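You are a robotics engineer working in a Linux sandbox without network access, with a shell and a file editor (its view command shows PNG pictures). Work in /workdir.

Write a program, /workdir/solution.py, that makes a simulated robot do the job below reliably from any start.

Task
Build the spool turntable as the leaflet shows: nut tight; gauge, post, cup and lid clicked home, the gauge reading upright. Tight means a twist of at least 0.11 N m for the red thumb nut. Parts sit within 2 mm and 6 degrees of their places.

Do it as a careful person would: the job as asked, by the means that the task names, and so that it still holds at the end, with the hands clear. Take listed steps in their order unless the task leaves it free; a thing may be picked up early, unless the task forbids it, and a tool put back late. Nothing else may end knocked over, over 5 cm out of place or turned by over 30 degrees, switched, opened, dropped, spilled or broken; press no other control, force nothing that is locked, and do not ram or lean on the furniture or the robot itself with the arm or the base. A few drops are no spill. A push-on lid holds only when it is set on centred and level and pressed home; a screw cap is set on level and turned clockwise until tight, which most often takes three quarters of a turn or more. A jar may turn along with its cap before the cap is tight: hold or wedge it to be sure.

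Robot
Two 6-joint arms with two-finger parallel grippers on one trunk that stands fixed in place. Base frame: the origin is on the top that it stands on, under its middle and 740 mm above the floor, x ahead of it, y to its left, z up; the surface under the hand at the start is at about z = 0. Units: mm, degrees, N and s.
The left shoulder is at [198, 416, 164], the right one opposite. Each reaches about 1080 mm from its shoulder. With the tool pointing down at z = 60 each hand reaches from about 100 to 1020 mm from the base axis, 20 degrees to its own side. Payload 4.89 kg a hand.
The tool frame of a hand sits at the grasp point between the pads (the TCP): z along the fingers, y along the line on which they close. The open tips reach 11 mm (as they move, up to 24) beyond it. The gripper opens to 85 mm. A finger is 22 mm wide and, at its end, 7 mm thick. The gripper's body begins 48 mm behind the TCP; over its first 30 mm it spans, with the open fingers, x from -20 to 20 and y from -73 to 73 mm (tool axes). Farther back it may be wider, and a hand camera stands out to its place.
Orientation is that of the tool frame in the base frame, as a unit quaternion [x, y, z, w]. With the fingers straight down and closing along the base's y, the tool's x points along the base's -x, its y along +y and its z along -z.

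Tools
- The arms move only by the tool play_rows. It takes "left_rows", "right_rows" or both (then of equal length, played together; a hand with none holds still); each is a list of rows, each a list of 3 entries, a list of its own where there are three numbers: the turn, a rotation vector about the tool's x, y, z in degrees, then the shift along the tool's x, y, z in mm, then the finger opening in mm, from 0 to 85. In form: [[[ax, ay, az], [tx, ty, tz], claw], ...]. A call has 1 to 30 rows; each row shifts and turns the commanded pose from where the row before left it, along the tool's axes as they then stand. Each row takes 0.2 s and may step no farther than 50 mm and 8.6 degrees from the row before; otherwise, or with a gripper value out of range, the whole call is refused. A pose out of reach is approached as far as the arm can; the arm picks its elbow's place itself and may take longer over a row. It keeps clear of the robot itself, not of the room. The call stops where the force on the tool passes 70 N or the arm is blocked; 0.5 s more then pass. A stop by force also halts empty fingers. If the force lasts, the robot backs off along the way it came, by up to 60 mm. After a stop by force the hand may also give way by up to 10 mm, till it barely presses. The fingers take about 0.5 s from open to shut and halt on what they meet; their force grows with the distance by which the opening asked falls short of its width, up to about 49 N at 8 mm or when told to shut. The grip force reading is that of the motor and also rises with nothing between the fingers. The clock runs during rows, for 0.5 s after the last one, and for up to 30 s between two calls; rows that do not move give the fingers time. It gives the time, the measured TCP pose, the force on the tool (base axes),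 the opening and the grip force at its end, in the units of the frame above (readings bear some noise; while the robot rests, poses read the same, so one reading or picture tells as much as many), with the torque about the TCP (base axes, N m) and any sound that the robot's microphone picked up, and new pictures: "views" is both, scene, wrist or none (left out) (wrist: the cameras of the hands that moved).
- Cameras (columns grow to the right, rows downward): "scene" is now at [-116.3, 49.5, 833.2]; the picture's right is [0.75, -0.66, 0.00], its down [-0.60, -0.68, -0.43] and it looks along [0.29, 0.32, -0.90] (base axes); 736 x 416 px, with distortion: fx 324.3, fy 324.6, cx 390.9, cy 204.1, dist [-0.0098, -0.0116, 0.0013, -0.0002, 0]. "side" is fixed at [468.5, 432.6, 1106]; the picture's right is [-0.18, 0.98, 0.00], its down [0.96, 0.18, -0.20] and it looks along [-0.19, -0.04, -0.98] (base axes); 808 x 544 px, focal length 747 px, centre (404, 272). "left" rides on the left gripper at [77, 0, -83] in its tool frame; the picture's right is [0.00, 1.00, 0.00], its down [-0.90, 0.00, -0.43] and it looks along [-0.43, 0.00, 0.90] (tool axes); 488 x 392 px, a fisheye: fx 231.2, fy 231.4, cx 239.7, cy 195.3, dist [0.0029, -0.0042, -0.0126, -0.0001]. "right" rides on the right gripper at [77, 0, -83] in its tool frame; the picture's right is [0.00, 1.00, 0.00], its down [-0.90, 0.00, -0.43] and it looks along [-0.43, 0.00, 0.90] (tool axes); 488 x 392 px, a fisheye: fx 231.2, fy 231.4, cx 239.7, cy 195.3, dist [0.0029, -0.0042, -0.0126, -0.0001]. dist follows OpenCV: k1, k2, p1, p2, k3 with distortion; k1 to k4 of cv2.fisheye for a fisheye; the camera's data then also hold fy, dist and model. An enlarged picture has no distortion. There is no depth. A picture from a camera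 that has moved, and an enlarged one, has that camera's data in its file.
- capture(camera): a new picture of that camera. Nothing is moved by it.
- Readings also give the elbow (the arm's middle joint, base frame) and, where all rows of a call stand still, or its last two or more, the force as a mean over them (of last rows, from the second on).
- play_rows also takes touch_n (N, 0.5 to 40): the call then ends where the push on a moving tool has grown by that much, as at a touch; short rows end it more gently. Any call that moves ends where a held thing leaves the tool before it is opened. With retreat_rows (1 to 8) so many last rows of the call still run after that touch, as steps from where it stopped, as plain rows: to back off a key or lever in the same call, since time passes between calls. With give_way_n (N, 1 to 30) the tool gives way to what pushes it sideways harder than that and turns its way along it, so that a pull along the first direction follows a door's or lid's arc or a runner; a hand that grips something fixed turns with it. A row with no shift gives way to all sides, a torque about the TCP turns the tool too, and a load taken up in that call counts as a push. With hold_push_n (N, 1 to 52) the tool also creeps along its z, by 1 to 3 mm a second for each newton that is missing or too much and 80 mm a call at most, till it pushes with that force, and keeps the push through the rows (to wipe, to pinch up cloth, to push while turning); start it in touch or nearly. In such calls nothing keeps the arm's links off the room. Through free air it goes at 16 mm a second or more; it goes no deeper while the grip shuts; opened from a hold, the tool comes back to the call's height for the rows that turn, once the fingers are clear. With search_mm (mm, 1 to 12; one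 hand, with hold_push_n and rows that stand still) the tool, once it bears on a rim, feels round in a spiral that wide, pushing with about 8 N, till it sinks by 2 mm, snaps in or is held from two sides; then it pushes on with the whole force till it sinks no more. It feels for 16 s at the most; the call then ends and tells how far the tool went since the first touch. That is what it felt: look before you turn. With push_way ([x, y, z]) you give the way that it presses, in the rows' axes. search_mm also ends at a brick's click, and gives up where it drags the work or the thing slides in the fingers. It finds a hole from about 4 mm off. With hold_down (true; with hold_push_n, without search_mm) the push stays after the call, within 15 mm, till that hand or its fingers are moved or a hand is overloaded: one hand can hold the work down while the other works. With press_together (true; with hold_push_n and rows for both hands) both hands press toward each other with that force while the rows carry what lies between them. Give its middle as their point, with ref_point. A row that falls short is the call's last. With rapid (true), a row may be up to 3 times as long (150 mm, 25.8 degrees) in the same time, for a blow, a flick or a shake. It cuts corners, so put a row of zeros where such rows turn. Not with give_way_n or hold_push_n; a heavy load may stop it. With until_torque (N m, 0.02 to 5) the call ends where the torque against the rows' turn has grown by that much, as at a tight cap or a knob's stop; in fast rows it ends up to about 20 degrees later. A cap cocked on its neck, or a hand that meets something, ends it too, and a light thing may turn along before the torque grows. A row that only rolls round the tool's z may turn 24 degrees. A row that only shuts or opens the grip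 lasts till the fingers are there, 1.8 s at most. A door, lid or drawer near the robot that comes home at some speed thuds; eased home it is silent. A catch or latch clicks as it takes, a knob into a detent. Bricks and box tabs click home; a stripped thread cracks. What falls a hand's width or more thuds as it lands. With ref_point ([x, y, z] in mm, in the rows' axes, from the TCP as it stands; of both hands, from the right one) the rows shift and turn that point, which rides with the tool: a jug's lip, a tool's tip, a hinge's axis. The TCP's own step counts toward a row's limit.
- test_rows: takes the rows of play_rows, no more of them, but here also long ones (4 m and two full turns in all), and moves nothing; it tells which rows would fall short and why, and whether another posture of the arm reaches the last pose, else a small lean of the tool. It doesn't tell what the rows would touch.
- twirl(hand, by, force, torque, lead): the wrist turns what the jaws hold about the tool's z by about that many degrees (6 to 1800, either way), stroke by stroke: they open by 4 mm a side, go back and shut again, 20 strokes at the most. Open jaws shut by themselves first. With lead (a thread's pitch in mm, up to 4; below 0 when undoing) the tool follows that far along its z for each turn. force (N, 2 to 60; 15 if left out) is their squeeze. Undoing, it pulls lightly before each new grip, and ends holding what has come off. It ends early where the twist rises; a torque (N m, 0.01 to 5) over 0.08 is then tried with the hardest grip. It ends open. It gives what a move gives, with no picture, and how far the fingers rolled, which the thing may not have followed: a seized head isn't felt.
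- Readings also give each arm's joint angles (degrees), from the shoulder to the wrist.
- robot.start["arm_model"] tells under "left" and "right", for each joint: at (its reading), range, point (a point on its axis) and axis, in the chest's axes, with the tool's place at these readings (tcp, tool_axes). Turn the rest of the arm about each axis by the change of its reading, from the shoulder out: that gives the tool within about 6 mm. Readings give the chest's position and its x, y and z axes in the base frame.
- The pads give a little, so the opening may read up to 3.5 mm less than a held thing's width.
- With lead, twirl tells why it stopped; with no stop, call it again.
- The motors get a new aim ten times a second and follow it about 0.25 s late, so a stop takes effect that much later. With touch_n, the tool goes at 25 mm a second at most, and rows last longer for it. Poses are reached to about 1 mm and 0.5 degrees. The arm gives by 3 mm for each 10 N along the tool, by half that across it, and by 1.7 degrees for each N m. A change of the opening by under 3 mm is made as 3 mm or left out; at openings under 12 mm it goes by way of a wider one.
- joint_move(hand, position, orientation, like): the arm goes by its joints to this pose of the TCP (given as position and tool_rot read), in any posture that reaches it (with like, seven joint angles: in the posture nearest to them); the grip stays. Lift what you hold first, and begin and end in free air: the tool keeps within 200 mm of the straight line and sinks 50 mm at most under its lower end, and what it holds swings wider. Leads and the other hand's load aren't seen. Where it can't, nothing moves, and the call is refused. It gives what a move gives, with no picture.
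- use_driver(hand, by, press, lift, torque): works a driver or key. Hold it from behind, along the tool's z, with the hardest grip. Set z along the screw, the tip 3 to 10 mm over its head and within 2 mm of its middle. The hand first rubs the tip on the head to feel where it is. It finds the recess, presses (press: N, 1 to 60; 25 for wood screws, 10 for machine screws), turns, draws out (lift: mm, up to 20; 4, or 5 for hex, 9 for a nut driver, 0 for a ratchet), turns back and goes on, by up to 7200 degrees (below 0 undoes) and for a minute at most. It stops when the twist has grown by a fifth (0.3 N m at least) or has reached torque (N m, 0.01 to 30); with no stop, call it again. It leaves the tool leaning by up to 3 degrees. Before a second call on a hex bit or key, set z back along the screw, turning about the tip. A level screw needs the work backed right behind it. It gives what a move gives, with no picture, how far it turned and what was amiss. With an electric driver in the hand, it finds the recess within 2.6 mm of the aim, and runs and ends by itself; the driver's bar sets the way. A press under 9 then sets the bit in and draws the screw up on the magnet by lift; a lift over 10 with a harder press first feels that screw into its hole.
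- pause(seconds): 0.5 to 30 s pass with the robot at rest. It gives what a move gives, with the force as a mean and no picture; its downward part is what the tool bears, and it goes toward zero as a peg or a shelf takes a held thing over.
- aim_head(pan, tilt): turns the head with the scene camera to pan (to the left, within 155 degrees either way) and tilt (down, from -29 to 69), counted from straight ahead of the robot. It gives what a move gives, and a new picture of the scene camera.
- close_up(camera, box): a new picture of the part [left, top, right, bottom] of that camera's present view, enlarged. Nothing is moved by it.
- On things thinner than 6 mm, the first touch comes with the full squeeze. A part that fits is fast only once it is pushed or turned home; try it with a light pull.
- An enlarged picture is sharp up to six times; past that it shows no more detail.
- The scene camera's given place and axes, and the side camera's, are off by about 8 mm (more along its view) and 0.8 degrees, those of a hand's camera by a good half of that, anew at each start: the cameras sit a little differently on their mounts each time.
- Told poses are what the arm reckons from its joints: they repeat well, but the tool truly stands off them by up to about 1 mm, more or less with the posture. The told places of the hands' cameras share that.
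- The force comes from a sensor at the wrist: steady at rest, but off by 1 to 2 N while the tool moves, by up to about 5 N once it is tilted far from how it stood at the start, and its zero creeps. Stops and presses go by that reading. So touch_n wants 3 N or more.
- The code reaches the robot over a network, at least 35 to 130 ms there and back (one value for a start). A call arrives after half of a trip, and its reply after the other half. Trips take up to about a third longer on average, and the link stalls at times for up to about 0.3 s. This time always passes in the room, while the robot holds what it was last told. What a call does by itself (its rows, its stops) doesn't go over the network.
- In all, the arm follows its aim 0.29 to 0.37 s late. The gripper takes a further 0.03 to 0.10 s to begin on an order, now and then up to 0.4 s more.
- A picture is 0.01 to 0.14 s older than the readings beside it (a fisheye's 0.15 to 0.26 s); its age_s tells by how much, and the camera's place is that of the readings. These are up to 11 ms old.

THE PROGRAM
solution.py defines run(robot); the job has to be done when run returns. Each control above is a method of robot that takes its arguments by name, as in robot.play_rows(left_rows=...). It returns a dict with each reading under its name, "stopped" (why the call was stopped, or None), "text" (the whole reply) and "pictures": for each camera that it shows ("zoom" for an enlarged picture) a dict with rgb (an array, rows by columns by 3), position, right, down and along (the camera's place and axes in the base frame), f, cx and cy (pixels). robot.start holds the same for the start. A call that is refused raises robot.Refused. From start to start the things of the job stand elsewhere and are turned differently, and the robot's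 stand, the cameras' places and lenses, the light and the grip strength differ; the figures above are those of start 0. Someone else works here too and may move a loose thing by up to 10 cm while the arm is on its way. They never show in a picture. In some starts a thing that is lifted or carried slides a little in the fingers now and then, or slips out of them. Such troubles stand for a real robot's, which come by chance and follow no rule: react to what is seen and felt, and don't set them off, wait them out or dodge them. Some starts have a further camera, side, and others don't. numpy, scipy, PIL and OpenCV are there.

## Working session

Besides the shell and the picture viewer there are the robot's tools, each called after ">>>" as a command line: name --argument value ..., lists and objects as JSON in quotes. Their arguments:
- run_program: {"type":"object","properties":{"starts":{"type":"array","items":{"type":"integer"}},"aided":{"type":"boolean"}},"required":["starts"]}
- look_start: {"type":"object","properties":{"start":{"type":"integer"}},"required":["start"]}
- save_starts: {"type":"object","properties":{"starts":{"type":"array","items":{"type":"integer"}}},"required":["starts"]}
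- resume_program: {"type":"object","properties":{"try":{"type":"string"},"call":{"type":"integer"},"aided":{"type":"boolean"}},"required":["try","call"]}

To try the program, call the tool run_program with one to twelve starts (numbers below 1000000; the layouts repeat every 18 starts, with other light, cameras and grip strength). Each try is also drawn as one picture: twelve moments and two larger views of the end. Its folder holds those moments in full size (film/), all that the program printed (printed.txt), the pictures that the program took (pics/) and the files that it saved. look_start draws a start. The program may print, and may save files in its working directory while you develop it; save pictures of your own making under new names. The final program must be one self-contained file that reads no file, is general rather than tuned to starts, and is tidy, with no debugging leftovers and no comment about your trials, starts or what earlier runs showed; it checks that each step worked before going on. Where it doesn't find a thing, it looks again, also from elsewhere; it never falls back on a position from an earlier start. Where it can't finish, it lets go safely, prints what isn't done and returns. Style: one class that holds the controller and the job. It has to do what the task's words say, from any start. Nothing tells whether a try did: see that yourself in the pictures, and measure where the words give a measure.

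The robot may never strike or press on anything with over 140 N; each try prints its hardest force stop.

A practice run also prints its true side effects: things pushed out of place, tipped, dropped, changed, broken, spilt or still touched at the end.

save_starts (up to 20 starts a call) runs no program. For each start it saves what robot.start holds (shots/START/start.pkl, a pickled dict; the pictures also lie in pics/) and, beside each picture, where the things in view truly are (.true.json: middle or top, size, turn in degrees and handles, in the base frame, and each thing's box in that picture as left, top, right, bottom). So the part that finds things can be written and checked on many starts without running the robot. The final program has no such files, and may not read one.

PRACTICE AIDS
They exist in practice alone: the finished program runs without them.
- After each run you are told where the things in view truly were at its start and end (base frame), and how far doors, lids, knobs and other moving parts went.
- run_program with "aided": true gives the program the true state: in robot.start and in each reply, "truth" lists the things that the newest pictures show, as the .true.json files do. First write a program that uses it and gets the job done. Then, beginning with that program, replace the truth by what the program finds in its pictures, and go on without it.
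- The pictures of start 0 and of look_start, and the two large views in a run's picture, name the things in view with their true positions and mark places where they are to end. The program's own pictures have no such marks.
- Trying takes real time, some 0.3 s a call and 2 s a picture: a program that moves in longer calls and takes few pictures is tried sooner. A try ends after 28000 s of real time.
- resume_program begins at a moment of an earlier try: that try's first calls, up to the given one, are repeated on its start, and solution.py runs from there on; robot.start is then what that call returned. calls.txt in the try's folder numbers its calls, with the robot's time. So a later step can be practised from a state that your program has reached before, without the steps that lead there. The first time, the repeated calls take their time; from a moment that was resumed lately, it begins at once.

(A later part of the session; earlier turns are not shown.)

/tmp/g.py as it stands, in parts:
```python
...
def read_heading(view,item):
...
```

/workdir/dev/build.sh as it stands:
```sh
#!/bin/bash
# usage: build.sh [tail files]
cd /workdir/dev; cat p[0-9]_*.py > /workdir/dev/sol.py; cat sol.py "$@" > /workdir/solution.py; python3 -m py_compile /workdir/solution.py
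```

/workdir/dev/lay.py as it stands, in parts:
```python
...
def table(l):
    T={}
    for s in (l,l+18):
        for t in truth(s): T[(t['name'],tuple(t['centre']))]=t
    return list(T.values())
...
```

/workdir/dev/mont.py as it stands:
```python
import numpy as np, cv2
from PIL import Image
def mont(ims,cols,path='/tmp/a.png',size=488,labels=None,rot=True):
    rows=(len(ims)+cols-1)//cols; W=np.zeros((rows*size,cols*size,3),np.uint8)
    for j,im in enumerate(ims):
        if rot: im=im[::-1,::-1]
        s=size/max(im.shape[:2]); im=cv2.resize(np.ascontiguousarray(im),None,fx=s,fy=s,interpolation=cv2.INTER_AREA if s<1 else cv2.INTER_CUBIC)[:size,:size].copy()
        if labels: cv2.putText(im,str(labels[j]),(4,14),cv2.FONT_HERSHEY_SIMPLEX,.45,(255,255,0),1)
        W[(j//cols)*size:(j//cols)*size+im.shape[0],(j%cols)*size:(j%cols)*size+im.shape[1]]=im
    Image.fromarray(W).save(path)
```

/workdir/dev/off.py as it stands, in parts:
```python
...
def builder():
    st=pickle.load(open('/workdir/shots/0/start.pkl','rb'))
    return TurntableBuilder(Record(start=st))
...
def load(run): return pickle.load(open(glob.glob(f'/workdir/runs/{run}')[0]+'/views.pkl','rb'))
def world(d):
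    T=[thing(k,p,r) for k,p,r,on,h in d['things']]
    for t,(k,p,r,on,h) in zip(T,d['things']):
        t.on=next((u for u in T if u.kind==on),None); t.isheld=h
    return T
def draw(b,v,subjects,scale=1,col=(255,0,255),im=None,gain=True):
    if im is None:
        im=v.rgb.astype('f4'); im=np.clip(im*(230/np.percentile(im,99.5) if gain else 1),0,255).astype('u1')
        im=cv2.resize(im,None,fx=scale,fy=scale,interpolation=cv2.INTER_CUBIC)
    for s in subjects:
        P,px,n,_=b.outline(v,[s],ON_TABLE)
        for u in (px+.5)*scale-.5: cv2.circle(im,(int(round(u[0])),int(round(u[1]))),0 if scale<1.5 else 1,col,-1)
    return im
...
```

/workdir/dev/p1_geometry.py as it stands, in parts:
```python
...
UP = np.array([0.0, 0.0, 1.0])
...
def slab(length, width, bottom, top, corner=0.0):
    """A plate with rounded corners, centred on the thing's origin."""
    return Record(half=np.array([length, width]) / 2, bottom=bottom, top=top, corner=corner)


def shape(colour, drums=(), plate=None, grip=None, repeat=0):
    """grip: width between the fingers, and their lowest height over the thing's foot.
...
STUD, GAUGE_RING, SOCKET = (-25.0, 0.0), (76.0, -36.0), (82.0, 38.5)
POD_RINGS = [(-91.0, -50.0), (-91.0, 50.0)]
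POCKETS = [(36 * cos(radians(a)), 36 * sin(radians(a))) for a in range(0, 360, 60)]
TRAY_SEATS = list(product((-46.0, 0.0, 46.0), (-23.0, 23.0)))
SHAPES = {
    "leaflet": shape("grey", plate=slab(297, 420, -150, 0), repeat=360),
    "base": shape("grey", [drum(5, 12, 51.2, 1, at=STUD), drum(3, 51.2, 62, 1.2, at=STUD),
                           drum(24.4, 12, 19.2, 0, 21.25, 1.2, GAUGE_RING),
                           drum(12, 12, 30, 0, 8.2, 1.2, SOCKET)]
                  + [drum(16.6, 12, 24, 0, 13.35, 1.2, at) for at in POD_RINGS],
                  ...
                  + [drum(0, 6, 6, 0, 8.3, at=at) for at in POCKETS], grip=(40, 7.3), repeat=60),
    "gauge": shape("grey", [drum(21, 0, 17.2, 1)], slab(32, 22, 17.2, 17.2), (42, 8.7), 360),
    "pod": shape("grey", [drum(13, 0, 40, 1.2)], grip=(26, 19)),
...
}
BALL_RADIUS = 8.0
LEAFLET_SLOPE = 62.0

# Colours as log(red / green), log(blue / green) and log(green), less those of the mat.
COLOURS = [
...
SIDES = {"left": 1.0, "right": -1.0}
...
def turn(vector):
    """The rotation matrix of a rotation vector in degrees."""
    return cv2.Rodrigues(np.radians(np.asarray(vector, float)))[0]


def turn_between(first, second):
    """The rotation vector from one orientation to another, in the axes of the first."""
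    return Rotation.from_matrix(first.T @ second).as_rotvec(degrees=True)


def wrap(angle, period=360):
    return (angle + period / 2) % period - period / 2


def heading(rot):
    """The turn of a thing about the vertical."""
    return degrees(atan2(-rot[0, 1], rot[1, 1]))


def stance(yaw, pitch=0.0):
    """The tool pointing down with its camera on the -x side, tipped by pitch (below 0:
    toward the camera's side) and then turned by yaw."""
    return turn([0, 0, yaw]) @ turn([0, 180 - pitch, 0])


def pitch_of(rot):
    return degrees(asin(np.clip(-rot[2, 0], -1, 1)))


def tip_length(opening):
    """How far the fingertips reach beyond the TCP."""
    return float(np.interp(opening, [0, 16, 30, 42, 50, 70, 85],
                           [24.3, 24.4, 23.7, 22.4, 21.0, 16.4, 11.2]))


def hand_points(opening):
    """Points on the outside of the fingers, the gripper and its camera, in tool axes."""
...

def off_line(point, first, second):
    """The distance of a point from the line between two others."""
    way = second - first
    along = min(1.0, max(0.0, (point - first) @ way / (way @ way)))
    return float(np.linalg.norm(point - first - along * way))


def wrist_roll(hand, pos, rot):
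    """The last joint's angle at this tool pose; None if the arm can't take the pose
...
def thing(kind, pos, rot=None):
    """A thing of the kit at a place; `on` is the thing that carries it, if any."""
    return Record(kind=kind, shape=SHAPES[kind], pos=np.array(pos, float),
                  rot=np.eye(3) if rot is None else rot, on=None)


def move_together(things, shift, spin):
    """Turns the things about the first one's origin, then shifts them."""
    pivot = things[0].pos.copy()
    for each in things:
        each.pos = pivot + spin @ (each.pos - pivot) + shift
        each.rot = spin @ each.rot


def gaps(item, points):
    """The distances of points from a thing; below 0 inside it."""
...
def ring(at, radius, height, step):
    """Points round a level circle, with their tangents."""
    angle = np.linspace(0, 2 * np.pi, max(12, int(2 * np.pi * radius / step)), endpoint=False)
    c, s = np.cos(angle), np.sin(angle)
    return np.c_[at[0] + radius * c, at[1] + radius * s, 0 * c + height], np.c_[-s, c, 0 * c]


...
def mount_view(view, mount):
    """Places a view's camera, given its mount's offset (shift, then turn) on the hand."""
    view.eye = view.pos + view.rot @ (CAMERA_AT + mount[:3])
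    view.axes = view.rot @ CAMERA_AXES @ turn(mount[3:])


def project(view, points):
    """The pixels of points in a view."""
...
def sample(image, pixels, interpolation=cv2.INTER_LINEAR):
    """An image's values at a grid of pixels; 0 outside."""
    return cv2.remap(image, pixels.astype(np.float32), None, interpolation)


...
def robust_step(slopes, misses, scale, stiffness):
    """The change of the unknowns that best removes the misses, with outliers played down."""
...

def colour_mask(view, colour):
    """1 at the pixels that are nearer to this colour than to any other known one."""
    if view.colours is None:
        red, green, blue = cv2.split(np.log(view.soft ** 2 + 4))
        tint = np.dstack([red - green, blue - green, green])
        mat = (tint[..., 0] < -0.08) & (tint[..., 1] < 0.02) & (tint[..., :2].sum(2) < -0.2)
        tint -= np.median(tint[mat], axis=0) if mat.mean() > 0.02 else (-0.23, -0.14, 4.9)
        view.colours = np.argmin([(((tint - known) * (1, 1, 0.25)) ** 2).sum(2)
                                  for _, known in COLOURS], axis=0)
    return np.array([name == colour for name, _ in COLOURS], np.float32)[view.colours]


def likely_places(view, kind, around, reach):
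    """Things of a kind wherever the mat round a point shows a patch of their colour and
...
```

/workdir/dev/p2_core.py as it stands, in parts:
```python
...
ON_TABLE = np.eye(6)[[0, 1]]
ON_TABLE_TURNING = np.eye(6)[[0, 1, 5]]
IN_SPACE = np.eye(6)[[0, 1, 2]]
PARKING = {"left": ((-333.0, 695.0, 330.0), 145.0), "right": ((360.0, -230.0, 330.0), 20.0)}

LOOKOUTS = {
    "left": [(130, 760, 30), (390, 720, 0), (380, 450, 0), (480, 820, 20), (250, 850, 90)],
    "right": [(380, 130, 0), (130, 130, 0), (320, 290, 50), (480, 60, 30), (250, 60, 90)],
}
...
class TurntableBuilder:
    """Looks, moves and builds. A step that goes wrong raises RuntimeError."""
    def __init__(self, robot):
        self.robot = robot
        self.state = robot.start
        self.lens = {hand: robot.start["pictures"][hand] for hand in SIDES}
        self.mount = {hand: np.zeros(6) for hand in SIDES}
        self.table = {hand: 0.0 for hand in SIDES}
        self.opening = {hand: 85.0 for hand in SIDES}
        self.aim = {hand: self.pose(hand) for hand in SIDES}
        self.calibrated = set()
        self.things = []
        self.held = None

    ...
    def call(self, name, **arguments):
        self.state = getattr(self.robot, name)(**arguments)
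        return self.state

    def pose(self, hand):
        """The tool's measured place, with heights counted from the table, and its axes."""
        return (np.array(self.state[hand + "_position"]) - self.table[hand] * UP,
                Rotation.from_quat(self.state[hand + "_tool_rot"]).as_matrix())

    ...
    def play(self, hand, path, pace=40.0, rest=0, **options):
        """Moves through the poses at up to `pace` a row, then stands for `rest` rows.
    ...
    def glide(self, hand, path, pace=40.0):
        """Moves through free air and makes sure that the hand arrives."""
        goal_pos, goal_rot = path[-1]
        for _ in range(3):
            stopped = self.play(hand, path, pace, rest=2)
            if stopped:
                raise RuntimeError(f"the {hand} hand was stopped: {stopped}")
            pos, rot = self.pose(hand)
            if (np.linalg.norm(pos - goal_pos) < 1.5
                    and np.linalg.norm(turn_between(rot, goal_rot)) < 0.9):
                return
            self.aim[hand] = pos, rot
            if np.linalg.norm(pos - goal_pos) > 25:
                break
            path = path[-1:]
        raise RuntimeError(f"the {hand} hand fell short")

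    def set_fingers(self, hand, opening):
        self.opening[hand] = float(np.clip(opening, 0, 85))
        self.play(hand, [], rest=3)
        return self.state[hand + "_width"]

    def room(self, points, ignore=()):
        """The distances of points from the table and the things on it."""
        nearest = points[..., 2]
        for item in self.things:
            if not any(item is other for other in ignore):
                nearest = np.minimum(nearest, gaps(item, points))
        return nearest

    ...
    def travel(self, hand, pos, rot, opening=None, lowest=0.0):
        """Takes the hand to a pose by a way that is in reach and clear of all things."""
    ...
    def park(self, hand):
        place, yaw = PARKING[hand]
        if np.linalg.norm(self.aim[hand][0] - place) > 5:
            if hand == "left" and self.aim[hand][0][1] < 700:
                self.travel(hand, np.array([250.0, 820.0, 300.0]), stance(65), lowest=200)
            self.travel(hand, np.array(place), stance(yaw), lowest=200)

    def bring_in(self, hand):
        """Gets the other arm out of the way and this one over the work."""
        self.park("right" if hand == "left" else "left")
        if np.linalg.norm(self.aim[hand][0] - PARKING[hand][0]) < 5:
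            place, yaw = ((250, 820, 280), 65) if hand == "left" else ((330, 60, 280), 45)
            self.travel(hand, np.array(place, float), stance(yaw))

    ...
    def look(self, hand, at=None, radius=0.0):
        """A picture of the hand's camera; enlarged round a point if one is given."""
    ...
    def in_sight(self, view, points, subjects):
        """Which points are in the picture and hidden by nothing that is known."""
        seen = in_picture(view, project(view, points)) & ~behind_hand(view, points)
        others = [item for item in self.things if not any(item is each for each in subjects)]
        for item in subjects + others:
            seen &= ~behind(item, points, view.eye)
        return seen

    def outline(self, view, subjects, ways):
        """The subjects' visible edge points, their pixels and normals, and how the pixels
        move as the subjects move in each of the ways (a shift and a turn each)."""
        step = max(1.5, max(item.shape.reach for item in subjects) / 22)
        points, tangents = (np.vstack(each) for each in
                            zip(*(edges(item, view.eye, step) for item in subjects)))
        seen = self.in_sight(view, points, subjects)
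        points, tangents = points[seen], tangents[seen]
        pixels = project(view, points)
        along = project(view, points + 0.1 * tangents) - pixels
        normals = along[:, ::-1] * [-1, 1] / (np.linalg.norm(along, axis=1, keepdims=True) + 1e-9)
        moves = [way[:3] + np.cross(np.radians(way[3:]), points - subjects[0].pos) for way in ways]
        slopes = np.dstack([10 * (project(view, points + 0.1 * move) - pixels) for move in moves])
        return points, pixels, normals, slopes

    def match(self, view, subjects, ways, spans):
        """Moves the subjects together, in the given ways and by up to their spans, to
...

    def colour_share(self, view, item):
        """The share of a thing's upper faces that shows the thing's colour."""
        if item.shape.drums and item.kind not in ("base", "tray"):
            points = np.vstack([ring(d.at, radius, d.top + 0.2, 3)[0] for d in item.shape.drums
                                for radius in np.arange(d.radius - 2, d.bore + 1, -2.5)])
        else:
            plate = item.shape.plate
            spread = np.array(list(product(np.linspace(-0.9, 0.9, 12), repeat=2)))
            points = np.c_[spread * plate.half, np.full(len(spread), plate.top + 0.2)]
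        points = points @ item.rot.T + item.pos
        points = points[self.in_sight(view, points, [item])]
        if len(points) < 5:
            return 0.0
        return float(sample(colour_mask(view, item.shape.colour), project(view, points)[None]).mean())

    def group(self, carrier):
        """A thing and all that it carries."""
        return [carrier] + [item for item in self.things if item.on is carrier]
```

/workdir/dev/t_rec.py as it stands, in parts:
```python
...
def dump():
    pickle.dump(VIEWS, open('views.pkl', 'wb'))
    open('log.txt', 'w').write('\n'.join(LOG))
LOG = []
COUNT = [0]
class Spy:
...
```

View /tmp/a.png

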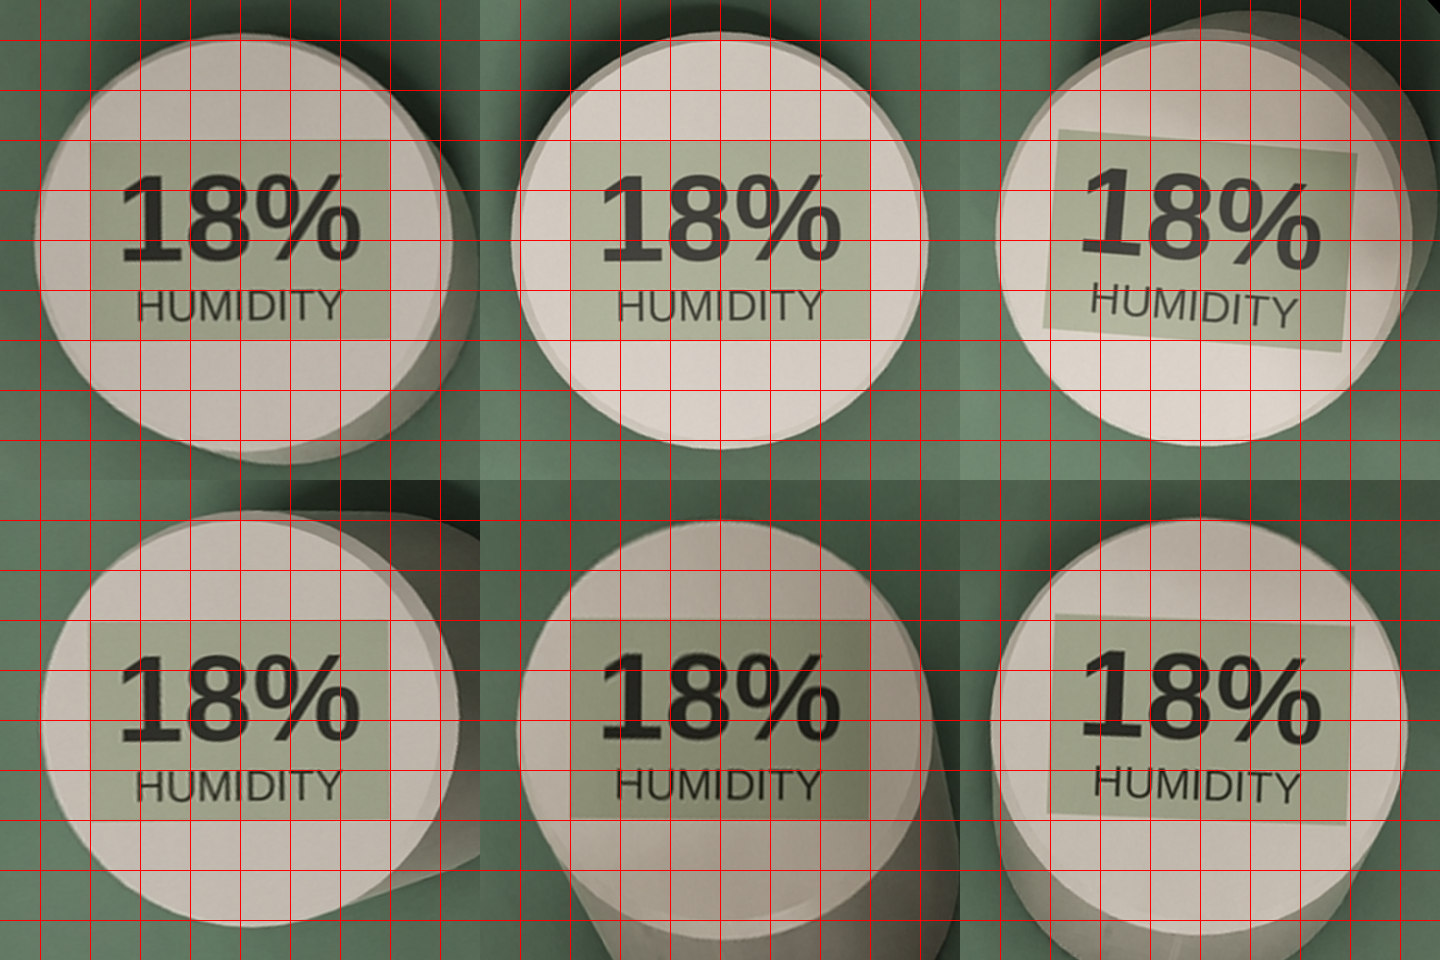

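```bash
cd /workdir/dev && python3 - <<'E'
import re
s=open('p1_geometry.py').read()
s=s.replace("slab(32, 22, 17.2, 17.2)","slab(30, 20, 17.2, 17.2)")
s=s.replace('''BALL_RADIUS = 8.0
''','''BALL_RADIUS = 8.0
SPOOL_WALL = 36.8
''')
s=s.replace('''# Colours as log''','''
def fitting(kind, hand, support, site, entry, seat, clicks=False):
    """A step of the leaflet: a part goes to a site on its support. Its foot begins to
    engage at the height `entry` over the table and comes to rest at `seat`."""
    return Record(kind=kind, hand=hand, support=support, site=site, entry=entry, seat=seat,
                  clicks=clicks)


MIDDLE = (0.0, 0.0)
STEPS = [
    *(fitting("pod", "left", "base", site, 24, 12) for site in POD_RINGS),
    fitting("gauge", "right", "base", GAUGE_RING, 19.2, 12, clicks=True),
    fitting("race", "left", "base", STUD, 51.2, 12),
    fitting("cage", "left", "race", MIDDLE, 26, 15),
    *(fitting("ball", "left", "cage", site, 21, 15) for site in POCKETS),
    fitting("platter", "right", "base", STUD, 51.2, 31),
    fitting("nut", "right", "base", STUD, 62, 50.2),
    fitting("post", "right", "base", SOCKET, 30, 12, clicks=True),
    fitting("cup", "right", "post", MIDDLE, 59, 50, clicks=True),
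    fitting("felt", "right", "cup", MIDDLE, 71.3, 63.3),
    fitting("lid", "right", "cup", MIDDLE, 81.3, 71.3, clicks=True),
    fitting("spool", "right", "platter", MIDDLE, 50, 36),
]

# Colours as log''')
s=s.replace('''def off_line(''','''def grip_pose(part, yaw, pitch):
    """The tool's pose when it grips a standing part at this yaw and pitch."""
    width, low = part.shape.grip
    rot, side = stance(yaw, pitch), 1 if pitch > 0 else -1
    inset = 6.0 if part.kind == "ball" else 11 * cos(radians(pitch)) * (1 - abs(pitch) / 55)
    corner = part.pos + low * UP + turn([0, 0, yaw]) @ (-side * inset, 0, 0)
    aside = SPOOL_WALL if part.kind == "spool" else 0.0
    return corner - rot @ (11 * side, aside, tip_length(width)), rot


def off_line(''')
s=s.replace('''def colour_mask(''','''def read_heading(view, item):
    """The turn of the cage, from its pockets, or of the gauge, from its display, whose
    upper half is darkened by the bold figures."""
    angles = np.radians(np.arange(0, 360, 2.0))

    def shade(radii, height):
        points = np.dstack([np.outer(radii, np.cos(angles)), np.outer(radii, np.sin(angles)),
                            np.full((len(radii), len(angles)), height)])
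        return sample(view.soft[..., 0], project(view, item.pos + points)).mean(0)

    if item.kind == "cage":
        return degrees(np.angle(-shade((33, 36, 39), 6) @ np.exp(6j * angles))) / 6
    across = np.angle(-shade(range(12, 17), item.shape.top) @ np.exp(2j * angles)) / 2
    upright = shade(range(2, 9), item.shape.top) @ np.sin(angles - across) < 0
    return degrees(across) + (0 if upright else 180)


def colour_mask(''')
open('p1_geometry.py','w').write(s)
s=open('p2_core.py').read()
s=s.replace("        self.calibrated = set()\n","")
s=s.replace("stopped = self.play(hand, path, pace, rest=2)","stopped = self.play(hand, path, pace, rest=3)")
open('p2_core.py','w').write(s)
E
cat > p3_find.py <<'E'

    def known(self, kind):
        return next((item for item in self.things if item.kind == kind), None)

    def fit_on_table(self, view, subjects, shift, swing=0.0):
        """Matches things that stand upright, within a shift and a turn."""
        first = subjects[0]
        if first.kind in ("cage", "gauge") and first.on is None:
            self.match(view, subjects, ON_TABLE, (shift, shift))
            first.rot, shift, swing = turn([0, 0, read_heading(view, first)]), 1.5, 7
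        if swing and first.shape.repeat:
            return self.match(view, subjects, ON_TABLE_TURNING, (shift, shift, swing))
        return self.match(view, subjects, ON_TABLE, (shift, shift))

    def has_room(self, item):
        """Whether a thing could stand where it seems to, beside the known ones."""
        inner = min(item.shape.plate.half) if item.shape.reach > 60 else item.shape.reach
        points = np.vstack([ring(item.pos, share * inner, 1, 8)[0] for share in (0.1, 0.7)])
        return all(gaps(other, points).min() > 0 for other in self.things)

    def spot(self, subjects, views, around, reach):
        """Moves a thing, with all it carries, to its best sighting round a point.
        Returns whether there is a good one."""
        first = subjects[0]
        guesses = [(suits, place, view) for view in views
                   for suits, place in likely_places(view, first.kind, around, reach)
                   if self.has_room(place)]
        best, least = None, 0.3
        for suits, place, view in sorted(guesses, key=lambda guess: -guess[0])[:10]:
            for half_turn in (0, 180) if first.kind == "base" else (0,):
                copies = [Record(**vars(item)) for item in subjects]
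                move_together(copies, place.pos - first.pos,
                              turn([0, 0, half_turn]) @ place.rot @ first.rot.T)
                score = self.fit_on_table(view, copies, 12, 7)
                score *= self.colour_share(view, copies) * np.sqrt(suits)
                if score > least and self.has_room(copies[0]):
                    best, least = copies[0], score
        self.note('spot', first.kind, least, best.pos if best else None)
        if best:
            move_together(subjects, best.pos - first.pos, best.rot @ first.rot.T)
        return best is not None

    def overlook(self, hand, places):
        """Pictures from above the places, each given as x, y and the tool's yaw."""
        self.bring_in(hand)
        views = []
        for x, y, yaw in places:
            self.travel(hand, np.array([x, y, 285.0]), stance(yaw), 85, lowest=285)
            views.append(self.look(hand))
        return views

    def take_stock(self, views, kinds):
        """Adds the things of these kinds that the views show; returns the kinds not found."""
        missing = []
        for kind in kinds:
            item = thing(kind, np.zeros(3))
            around, reach = ((560, 450), 260) if kind == "leaflet" else ((300, 440), 480)
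            if self.spot([item], views, around, reach):
                self.things.append(item)
            else:
                missing.append(kind)
        return missing

    def search(self, hand, kinds, views=()):
        """Finds things of these kinds in the views, or else from further lookouts."""
        missing = self.take_stock(views, kinds) if views else kinds
        for each in sorted(SIDES, key=lambda name: name != hand):
            for places in (LOOKOUTS[each][3:], LOOKOUTS[each][:3]):
                if missing:
                    missing = self.take_stock(self.overlook(each, places), missing)
        if missing:
            raise RuntimeError("not found: " + ", ".join(missing))

    def find_again(self, hand, item):
        """Finds a thing that is no longer where it was, with all that it carries."""
        subjects = self.group(item)
        self.things = [other for other in self.things if all(other is not each for each in subjects)]
        try:
            for each in sorted(SIDES, key=lambda name: name != hand):
                for place in sorted(LOOKOUTS[each], key=lambda at: hypot(*(item.pos[:2] - at[:2]))):
                    if self.spot(subjects, self.overlook(each, [place]), item.pos, 240):
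                        return
            raise RuntimeError(f"the {item.kind} is not to be seen")
        finally:
            self.things += subjects

    def survey(self):
        """Calibrates both cameras and finds the whole kit."""
        views = []
        for hand, kind in (("right", "gauge"), ("left", "cage")):
            views += self.overlook(hand, LOOKOUTS[hand][:3])
            self.things = []
            self.take_stock(views, ["leaflet"])
            self.search(hand, [kind], views)
            for tries_left in (2, 1, 0):
                self.bring_in(hand)
                if self.calibrate(hand, self.known(kind)):
                    break
                if not tries_left:
                    raise RuntimeError(f"the {hand} camera could not be calibrated")
                self.find_again(hand, self.known(kind))
            for view in views[-3:]:
                view.pos = view.pos - self.table[hand] * UP
                mount_view(view, self.mount[hand])
        self.things = []
        self.search("left", KIT, views)
        tray = self.known("tray")
        for seat in TRAY_SEATS:
            ball = thing("ball", tray.pos + tray.rot @ (*seat, tray.shape.plate.top))
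            ball.on = tray
            self.things.append(ball)

    def vantage(self, hand, point, swing, pitch, distance):
        """The nearest pose to a wished one that looks along the tool at a point."""
        facing = degrees(atan2(point[1] - 420 * SIDES[hand], point[0] - 60))
        points = hand_points(85)
        changes = product((0, 15, -15, 30, -30, 50, -50), (0, -10, 10, -20, -30), (0, 25, 60))
        for more_swing, more_pitch, further in sorted(changes, key=lambda c: np.abs(c) @ (1, 2.5, 0.6)):
            rot = stance(facing + swing + more_swing, pitch + more_pitch)
            pos = point - (distance + further) * rot[:, 2]
            swept = points @ rot.T + pos
            if (wrist_roll(hand, pos, rot) is not None and self.room(swept).min() > 25
                    and swept[:, 2].min() > TALLEST):
                return pos, rot
        raise RuntimeError(f"the {hand} hand cannot get a view")

    def calibrate(self, hand, mark):
        """Finds how the camera sits on the hand, and the table's height, from several
        views of one part. Returns whether all the views agree."""
        views, start, guess = [], mark.pos.copy(), np.zeros(11)
        spread = np.array([5, 5, 5, 0.5, 0.5, 0.5, 50, 50, 1.0, 200, 0.3])

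        def misses(view, guess):
            mount_view(view, guess[:6])
            local, pixels, normals = view.seen
            points = (1 + guess[10] / 100) * local @ turn([0, 0, guess[9]]).T + start + guess[6:9]
            across = ((pixels - project(view, points)) * normals).sum(1)
            return across * np.linalg.norm(start - view.eye) / view.focal[0]

        for wish in CALIBRATION_VIEWS:
            pos, rot = self.vantage(hand, start + mark.shape.top * UP, *wish)
            self.travel(hand, pos, rot, 85, lowest=TALLEST + 25)
            view = self.look(hand, mark.pos + mark.shape.top / 2 * UP, mark.shape.reach + 18)
            if not views:
                self.fit_on_table(view, [mark], 16)
                guess[9] = heading(mark.rot)
            self.match(view, [mark], IN_SPACE, (10, 10, 14))
            score = self.match(view, [mark], IN_SPACE_TURNING, (1.5, 1.5, 4, 3))
            self.note('calibrate', score, mark.pos, heading(mark.rot))
            if score < 0.5:
                break
            view.seen = ((view.seen[0] - mark.pos) @ mark.rot, *view.seen[1:])
            views.append(view)
            for scale in (5, 1, 0.3, 0.15):
                now, *nudged = (np.concatenate([misses(view, guess + nudge) for view in views])
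                                for nudge in np.vstack([np.zeros(11), np.eye(11) / 100]))
                slopes = np.vstack([100 * (now - np.array(nudged)).T, np.diag(0.3 / spread)])
                guess += robust_step(slopes, np.r_[now, -0.3 * guess / spread], scale, np.zeros(11))
            self.mount[hand] = guess[:6].copy()
            mark.pos, mark.rot = start + guess[6:9], turn([0, 0, guess[9]])
        mark.pos[2] = 0.0
        errors = [np.median(np.abs(misses(view, guess))) for view in views]
        self.note('mount', guess, np.array(errors))
        if len(views) < len(CALIBRATION_VIEWS) or max(errors) > 0.4:
            self.mount[hand] = np.zeros(6)
            return False
        self.table[hand] = guess[8]
        self.aim[hand] = (self.aim[hand][0] - guess[8] * UP, self.aim[hand][1])
        return True

    def note(self, *words):
        pass
E
python3 - <<'E'
s=open('/workdir/dev/p2_core.py').read()
s=s.replace('''IN_SPACE = np.eye(6)[[0, 1, 2]]
''','''IN_SPACE = np.eye(6)[[0, 1, 2]]
IN_SPACE_TURNING = np.eye(6)[[0, 1, 2, 5]]
TALLEST = 70.0
PITCHES = (0, -10, -20, 10, -30, -40)
''')
s=s.replace('''KIT = (''','''CALIBRATION_VIEWS = [(0, 0, 150), (0, -30, 80), (75, 0, 70), (40, 22, 90), (-40, 22, 90), (-75, 0, 70)]
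KIT = (''')
s=s.replace('''    def colour_share(self, view, item):
        """The share of a thing's upper faces that shows the thing's colour."""
''','''    def colour_share(self, view, subjects):
        """The share of the first subject's upper faces that shows its own colour."""
        item = subjects[0]
''').replace("points[self.in_sight(view, points, [item])]","points[self.in_sight(view, points, subjects)]")
open('/workdir/dev/p2_core.py','w').write(s)
E
cat > /tmp/h.py <<'E'
from off import *
D=load('017_start3'); b=builder(); ims=[]
for i in range(24,34,2):
    v=view(D[i]); b.things=world(D[i]); base=b.known('base')
    sc=b.match(v,[base],IN_SPACE_TURNING,(3,3,3,1.5)); print(sc,base.pos,heading(base.rot))
    ims.append(draw(b,v,[base],2))
    v=view(D[i+1]); ims.append(draw(b,v,[base],2))
mont(ims[:2]+ims[6:8],2,size=800)
E
./build.sh; cp /tmp/h.py .; python3 h.py
```

```text
0.5199256539344788 [297.7  421.7   -0.93] -91.30459673026552
0.4444066882133484 [298.33 421.7   -0.5 ] -91.3388822558775
0.5016039609909058 [297.43 422.48  -1.07] -91.32702012850952
0.5456438660621643 [297.93 421.85  -0.87] -91.40630589691746
0.5306822657585144 [298.48 422.36  -0.68] -91.39819975531967
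```

View /tmp/a.png

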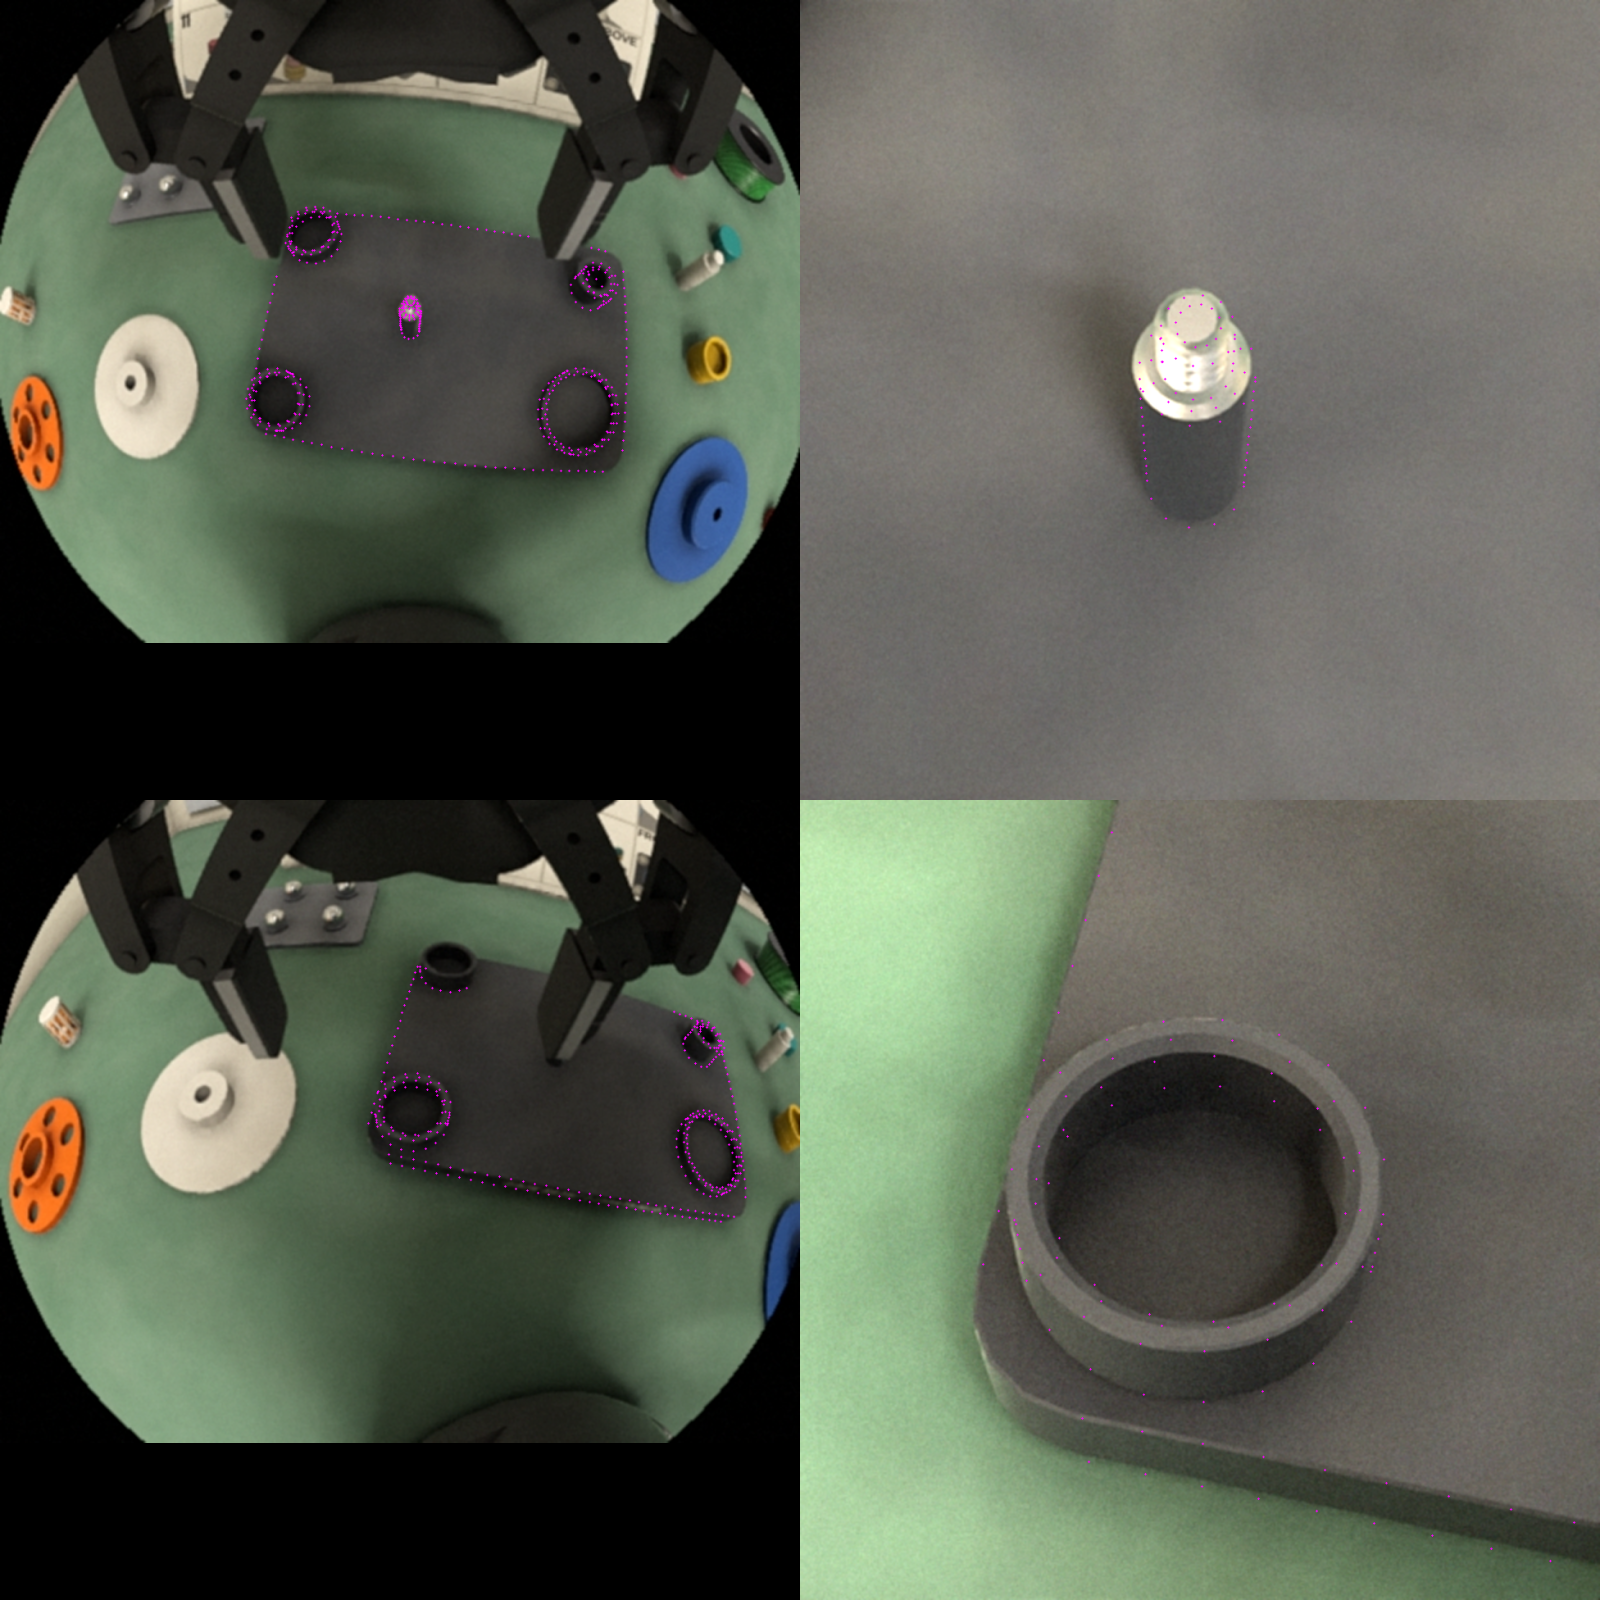

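```bash
cd /workdir/dev && wc -l p*.py && python3 - <<'E'
s=open('p2_core.py').read()
s=s.replace("step = max(1.5, max(item.shape.reach for item in subjects) / 22)",
 "step = (4 if view.dist else 12) * np.linalg.norm(subjects[0].pos - view.eye) / view.focal[0]")
open('p2_core.py','w').write(s)
E
python3 -c "
import pickle
st=pickle.load(open('/workdir/shots/0/start.pkl','rb')); print(type(st['pictures']['left']['dist']), st['pictures']['left'].keys())"
cat > p4_job.py <<'E'

    # ----------------------------------------------------------------------- planning

    def effort(self, hand, pos, rot, opening, rise, ignore=()):
        """How awkward it is to come straight down to a pose: infinite if it is out of
        reach or the hand would touch something, else more the less room there is."""
        rolls = [wrist_roll(hand, pos + height * UP, rot) for height in (0, rise)]
        if None in rolls:
            return np.inf
        points = hand_points(opening) @ rot.T + pos
        exact, raised = self.room(np.array([points, points + 9 * UP]), ignore).min(1)
        spare = all(wrist_roll(hand, pos + 12 * np.array(way), rot) is not None
                    for way in ((1, 0, 0), (-1, 0, 0), (0, 1, 0), (0, -1, 0)))
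        return np.inf if exact < 0.4 else 20 / min(raised, 10) + abs(rolls[0]) / 90 + 2 * (not spare)

    def goal(self, step):
        """Where the foot of a step's part is to end."""
        support = self.mounted(step.support)
        place = support.pos + support.rot @ (*step.site, 0)
        return np.array([*place[:2], self.known("base").pos[2] + step.seat])

    def mounted(self, kind):
        base = self.known("base")
        return next(item for item in self.group(base) if item.kind == kind)

    def seating(self, step, grip):
        """The easiest tool pose that seats a part held in this grip, and its effort."""
        goal, form = self.goal(step), grip.part.shape
        poses = []
        for yaw in range(0, 360, form.repeat or 15):
            if step.kind == "ball":
                centre = grip.pos + BALL_RADIUS * grip.rot[:, 2]
                for pitch in PITCHES:
                    rot = stance(yaw, pitch)
                    pos = goal + BALL_RADIUS * UP - rot @ centre
                    lowest = (hand_points(form.grip[0]) @ rot[2]).min() + pos[2]
                    poses.append((pos + max(0, step.entry + 1.3 - lowest) * UP, rot))
            else:
                rot = self.known("base").rot @ turn([0, 0, yaw]) @ grip.rot.T
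                poses.append((goal - rot @ grip.pos, rot))
        rise = self.hover_height(step) - step.seat
        efforts = [self.effort(step.hand, pos, rot, form.grip[0] + RELEASE, rise, [grip.part])
                   + abs(pitch_of(rot)) / 15 for pos, rot in poses]
        return min(efforts), poses[int(np.argmin(efforts))]

    def hover_height(self, step):
        """The height of a part's foot just before it is lowered into place."""
        return (max(step.entry, 62) if step.kind in ON_STUD else step.entry) + 10

    def plan(self, step, part):
        """The yaw and pitch at which a part is most easily both picked up and seated."""
        best, least = None, np.inf
        for pitch in (0,) if step.kind == "nut" else PITCHES:
            seatings = {}
            for yaw in range(0, 360, 15):
                pos, rot = grip_pose(part, yaw, pitch)
                effort = abs(pitch) / 15 + self.effort(
                    step.hand, pos, rot, part.shape.grip[0] + APPROACH, TALLEST, [part])
                if effort < least:
                    key = yaw % (part.shape.repeat or 15)
                    if key not in seatings:
                        seatings[key] = self.seating(step, grip_on(step.hand, part, pos, rot))[0]
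                    if effort + seatings[key] < least:
                        best, least = (yaw, pitch), effort + seatings[key]
        self.note('plan', step.kind, best, float(least))
        return best

    # ----------------------------------------------------------------------- building

    def sight(self, hand, part, shift):
        """Matches a standing part in a close picture; returns whether it is there."""
        view = self.look(hand, part.pos + part.shape.top / 2 * UP, part.shape.top / 2 + part.shape.reach + shift)
        before = part.pos.copy(), part.rot
        score = self.fit_on_table(view, [part], shift)
        self.note('sight', part.kind, score, part.pos - before[0], heading(part.rot))
        if score < 0.3:
            part.pos, part.rot = before
        return score >= 0.3

    def pick(self, step, part):
        """Grips a part and measures how it lies in the hand."""
        hand, (width, low) = step.hand, part.shape.grip
        rise = (part.shape.top - low + 14) * UP
        for _ in range(4):
            choice = self.plan(step, part)
            if choice is None:
                raise RuntimeError(f"no way to grip the {part.kind}")
            pos, rot = grip_pose(part, *choice)
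            self.travel(hand, pos + rise, rot, width + APPROACH, lowest=TALLEST + 25)
            before = part.pos.copy(), heading(part.rot)
            if not self.sight(hand, part, 7):
                self.find_again(hand, part.on or part)
            elif abs(wrap(heading(part.rot) - before[1], part.shape.repeat or 1)) < 10:
                break
        else:
            raise RuntimeError(f"the {part.kind} was not where it seemed to be")
        pos, rot = grip_pose(part, *choice)
        self.glide(hand, [(pos + rise - 8 * UP, rot)])
        if self.play(hand, [(pos, rot)], pace=4, rest=2, touch_n=6):
            raise RuntimeError(f"the fingers met something on their way to the {part.kind}")
        found = self.set_fingers(hand, 0)
        self.play(hand, [], rest=3)
        self.note('grip', part.kind, found, self.state[hand + "_width"], np.array(self.state[hand + "_ft_force"]))
        if not width - 6 < self.state[hand + "_width"] < width + 2:
            raise RuntimeError(f"the fingers did not close on the {part.kind}")
        self.sight(hand, part, 2.5)
        part.on, self.held = None, grip_on(hand, part, *self.pose(hand))
        self.note('held', self.held.pos)
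        self.check_grip()

    def check_grip(self):
        """Looks at the part in the hand and takes account of any slide in the fingers."""
        grip = self.held
        part = grip.part
        view = self.look(grip.hand, self.pose(grip.hand)[0] + self.pose(grip.hand)[1] @ (grip.pos + part.shape.top / 2 * grip.rot[:, 2]),
                         part.shape.top / 2 + part.shape.reach + 4)
        before = part.pos.copy()
        ways = np.zeros((4, 6))
        ways[:3, :3], ways[3, 3:] = view.rot.T, view.rot[:, 1]
        score = self.match(view, [part], ways, (3, 1, 4, 4))
        self.note('in hand', score, (part.pos - before) @ view.rot, turn_between(view.rot @ grip.rot, part.rot))

    def sight_base(self, hand):
        """Matches the base, with all that is on it; returns whether it is there."""
        base = self.known("base")
        subjects, before = self.group(base), base.pos.copy()
        view = self.look(hand)
        score = self.fit_on_table(view, subjects, 6, 3)
        score = self.match(view, subjects, IN_SPACE_TURNING, (1.5, 1.5, 2, 0.7))
        self.note('base', score, base.pos - before, base.pos, heading(base.rot))
        return score > 0.25

    def place(self, step):
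        """Carries the held part to its site, seats it and lets go."""
        hand, grip, base = step.hand, self.held, self.known("base")
        part = grip.part
        effort, (pos, rot) = self.seating(step, grip)
        rise = (self.hover_height(step) - step.seat) * UP
        self.play(hand, [(self.aim[hand][0] + 10 * UP, self.aim[hand][1])], pace=5)
        self.travel(hand, pos + rise, rot)
        self.check_grip()
        goal = self.goal(step)
        if not self.sight_base(hand):
            raise RuntimeError("the base is gone")
        support = self.mounted(step.support)
        view = self.look(hand, self.goal(step) + (step.entry - step.seat) * UP, 35 if part.shape.reach < 30 else 70)
        copy = Record(**vars(support))
        self.things = [copy if t is support else t for t in self.things]
        score = self.fit_on_table(view, [copy], 1.5, 3 if support.kind == "cage" else 0)
        self.things = [support if t is copy else t for t in self.things]
        self.note('support', score, (copy.pos - support.pos) @ view.rot)
        if score > 0.25:
            support.pos, support.rot = copy.pos, copy.rot
        pos = pos + self.goal(step) - goal
        self.glide(hand, [(pos + rise, rot), (pos + rise - 5 * UP, rot)])
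        stopped = self.play(hand, [(pos - 1 * UP, rot)], pace=2.5, rest=2, touch_n=5)
        self.note('lowered', stopped, self.pose(hand)[0] - pos, np.array(self.state[hand + "_ft_force"]))
        if step.clicks or (self.pose(hand)[0] - pos)[2] > 1.5:
            self.play(hand, [], rest=10, hold_push_n=40 if step.clicks else 12, push_way=(-rot[2]).tolist())
            self.aim[hand] = self.pose(hand)
            self.note('pressed', self.pose(hand)[0] - pos, np.array(self.state[hand + "_ft_force"]))
        if step.kind == "nut":
            for _ in range(3):
                self.call("twirl", hand=hand, by=1800, force=30, torque=0.18, lead=1.0)
                self.aim[hand] = self.pose(hand)
                self.note('twirl', self.pose(hand)[0] - pos)
        self.set_fingers(hand, part.shape.grip[0] + RELEASE)
        part.pos, part.on, self.held = self.goal(step), base, None
        part.rot = base.rot
        self.glide(hand, [(pos + (part.shape.top + 10) * UP, rot)], 15)
        self.sight_base(hand)
        view = self.look(hand, part.pos + part.shape.top / 2 * UP, part.shape.top / 2 + part.shape.reach + 6)
        before = part.pos.copy()
        score = self.match(view, [part], IN_SPACE, (3, 3, 4))
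        self.note('placed', score, part.pos - before)
        part.pos = before

    def loose(self, kind):
        base = self.known("base")
        return next(item for item in self.things if item.kind == kind and item.on is not base)

    def build(self, first=0):
        for number, step in enumerate(STEPS[first:], first):
            self.snap(number)
            self.bring_in(step.hand)
            self.pick(step, self.loose(step.kind))
            self.place(step)
        self.park("right")
E
python3 - <<'E'
s=open('/workdir/dev/p2_core.py').read()
s=s.replace('''PITCHES = (''','''APPROACH, RELEASE = 12.0, 7.0
ON_STUD = ("race", "cage", "platter", "nut", "spool")
PITCHES = (''')
open('/workdir/dev/p2_core.py','w').write(s)
s=open('/workdir/dev/p1_geometry.py').read()
s=s.replace('''def off_line(''','''def grip_on(hand, part, pos, rot):
    """How a part lies in a hand that is at this pose."""
    return Record(hand=hand, part=part, pos=(part.pos - pos) @ rot, rot=rot.T @ part.rot)


def off_line(''')
open('/workdir/dev/p1_geometry.py','w').write(s)
E
cat > t_run.py <<'E'

SNAPS = {}
def snap(self, number):
    d = {k: v for k, v in vars(self).items() if k not in ('robot', 'state')}
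    d['lens'] = {h: {k: (v if k != 'rgb' else np.zeros(v.shape[:2] + (0,))) for k, v in l.items()} for h, l in self.lens.items()}
    for t in self.things: t.shape = None
    SNAPS[number] = (COUNT[0], pickle.dumps(d))
    for t in self.things: t.shape = SHAPES[t.kind]
    self.note('STEP', number, STEPS[number].kind if number < len(STEPS) else '')
TurntableBuilder.snap = snap
RESUME = None
def run(robot):
    try:
        if RESUME:
            import base64
            b = TurntableBuilder.__new__(TurntableBuilder)
            vars(b).update(pickle.loads(base64.b64decode(RESUME[2]))); b.robot, b.state = Spy(robot), robot.start
            COUNT[0] = RESUME[1]
            for t in b.things: t.shape = SHAPES[t.kind]
            b.build(RESUME[0])
        else:
            b = TurntableBuilder(robot)
            b.survey()
            b.build()
    except Exception as e:
        import traceback; LOG.append(traceback.format_exc()); print('FAILED', repr(e)[:200])
    finally:
        dump(); pickle.dump(SNAPS, open('snaps.pkl', 'wb'))
E
cat > resume.py <<'E'
# usage: resume.py RUN STEP  -> builds solution.py that resumes at that step; prints the call number
import sys,pickle,base64,subprocess
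c,blob=pickle.load(open(f'/workdir/runs/{sys.argv[1]}/snaps.pkl','rb'))[int(sys.argv[2])]
open('/tmp/t_res.py','w').write(f"\nRESUME = ({int(sys.argv[2])}, {c}, {base64.b64encode(blob)!r})\n")
subprocess.run(['/workdir/dev/build.sh','t_rec.py','t_run.py',*sys.argv[3:],'/tmp/t_res.py']); print('call',c)
E
./build.sh t_rec.py t_run.py; python3 h.py; cat > pl.py <<'E'
from off import *
D=load('017_start3'); b=builder(); b.things=world(D[24]); b.note=lambda *w: print(*w)
base=b.known('base')
for st in STEPS:
    t0=time.time(); part=b.loose(st.kind); b.plan(st,part); part.pos=b.goal(st); part.on=base; part.rot=base.rot; print('   %.1fs'%(time.time()-t0))
E
python3 pl.py | paste - -
```

```text
  483 p1_geometry.py
  271 p2_core.py
  172 p3_find.py
  926 total
<class 'numpy.ndarray'> dict_keys(['position', 'right', 'down', 'along', 'f', 'cx', 'cy', 'fy', 'dist', 'model', 'age_s', 'rgb'])
plan pod (75, -10) 5.694051422628135	   0.4s
plan pod (315, 0) 5.004108249673973	   0.5s
plan gauge (60, 0) 5.026247964058113	   0.4s
plan race (75, -10) 5.389874597630021	   0.3s
plan cage (90, -10) 5.377575402825695	   0.4s
plan ball (60, 0) 5.116616822864257	   1.0s
plan ball (60, 0) 5.390700335400142	   1.5s
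plan ball (60, 10) 4.840546923399463	   1.5s
plan ball (45, 10) 5.621406425290628	   1.2s
plan ball (45, 0) 5.876858947745049	   0.8s
plan ball (45, 0) 5.610411713347922	   0.8s
plan platter (60, 0) 4.154727091952518	   0.4s
plan nut (60, 0) 6.1322042298703625	   0.1s
plan post (60, 0) 4.0697608629661435	   0.4s
plan cup (60, 0) 4.028460299241885	   0.5s
plan felt (45, 0) 4.037751340895557	   0.4s
plan lid (45, 0) 4.568500590510377	   0.5s
plan spool (30, 10) 10.635813662003653	   0.4sTraceback (most recent call last):
  File "/workdir/dev/h.py", line 5, in <module>
    sc=b.match(v,[base],IN_SPACE_TURNING,(3,3,3,1.5)); print(sc,base.pos,heading(base.rot))
  File "/workdir/dev/sol.py", line 721, in match
    points, pixels, normals, slopes = self.outline(view, subjects, ways)
                                      ~~~~~~~~~~~~^^^^^^^^^^^^^^^^^^^^^^
  File "/workdir/dev/sol.py", line 696, in outline
    step = (4 if view.dist else 12) * np.linalg.norm(subjects[0].pos - view.eye) / view.focal[0]
                 ^^^^^^^^^
ValueError: The truth value of an array with more than one element is ambiguous. Use a.any() or a.all()
```

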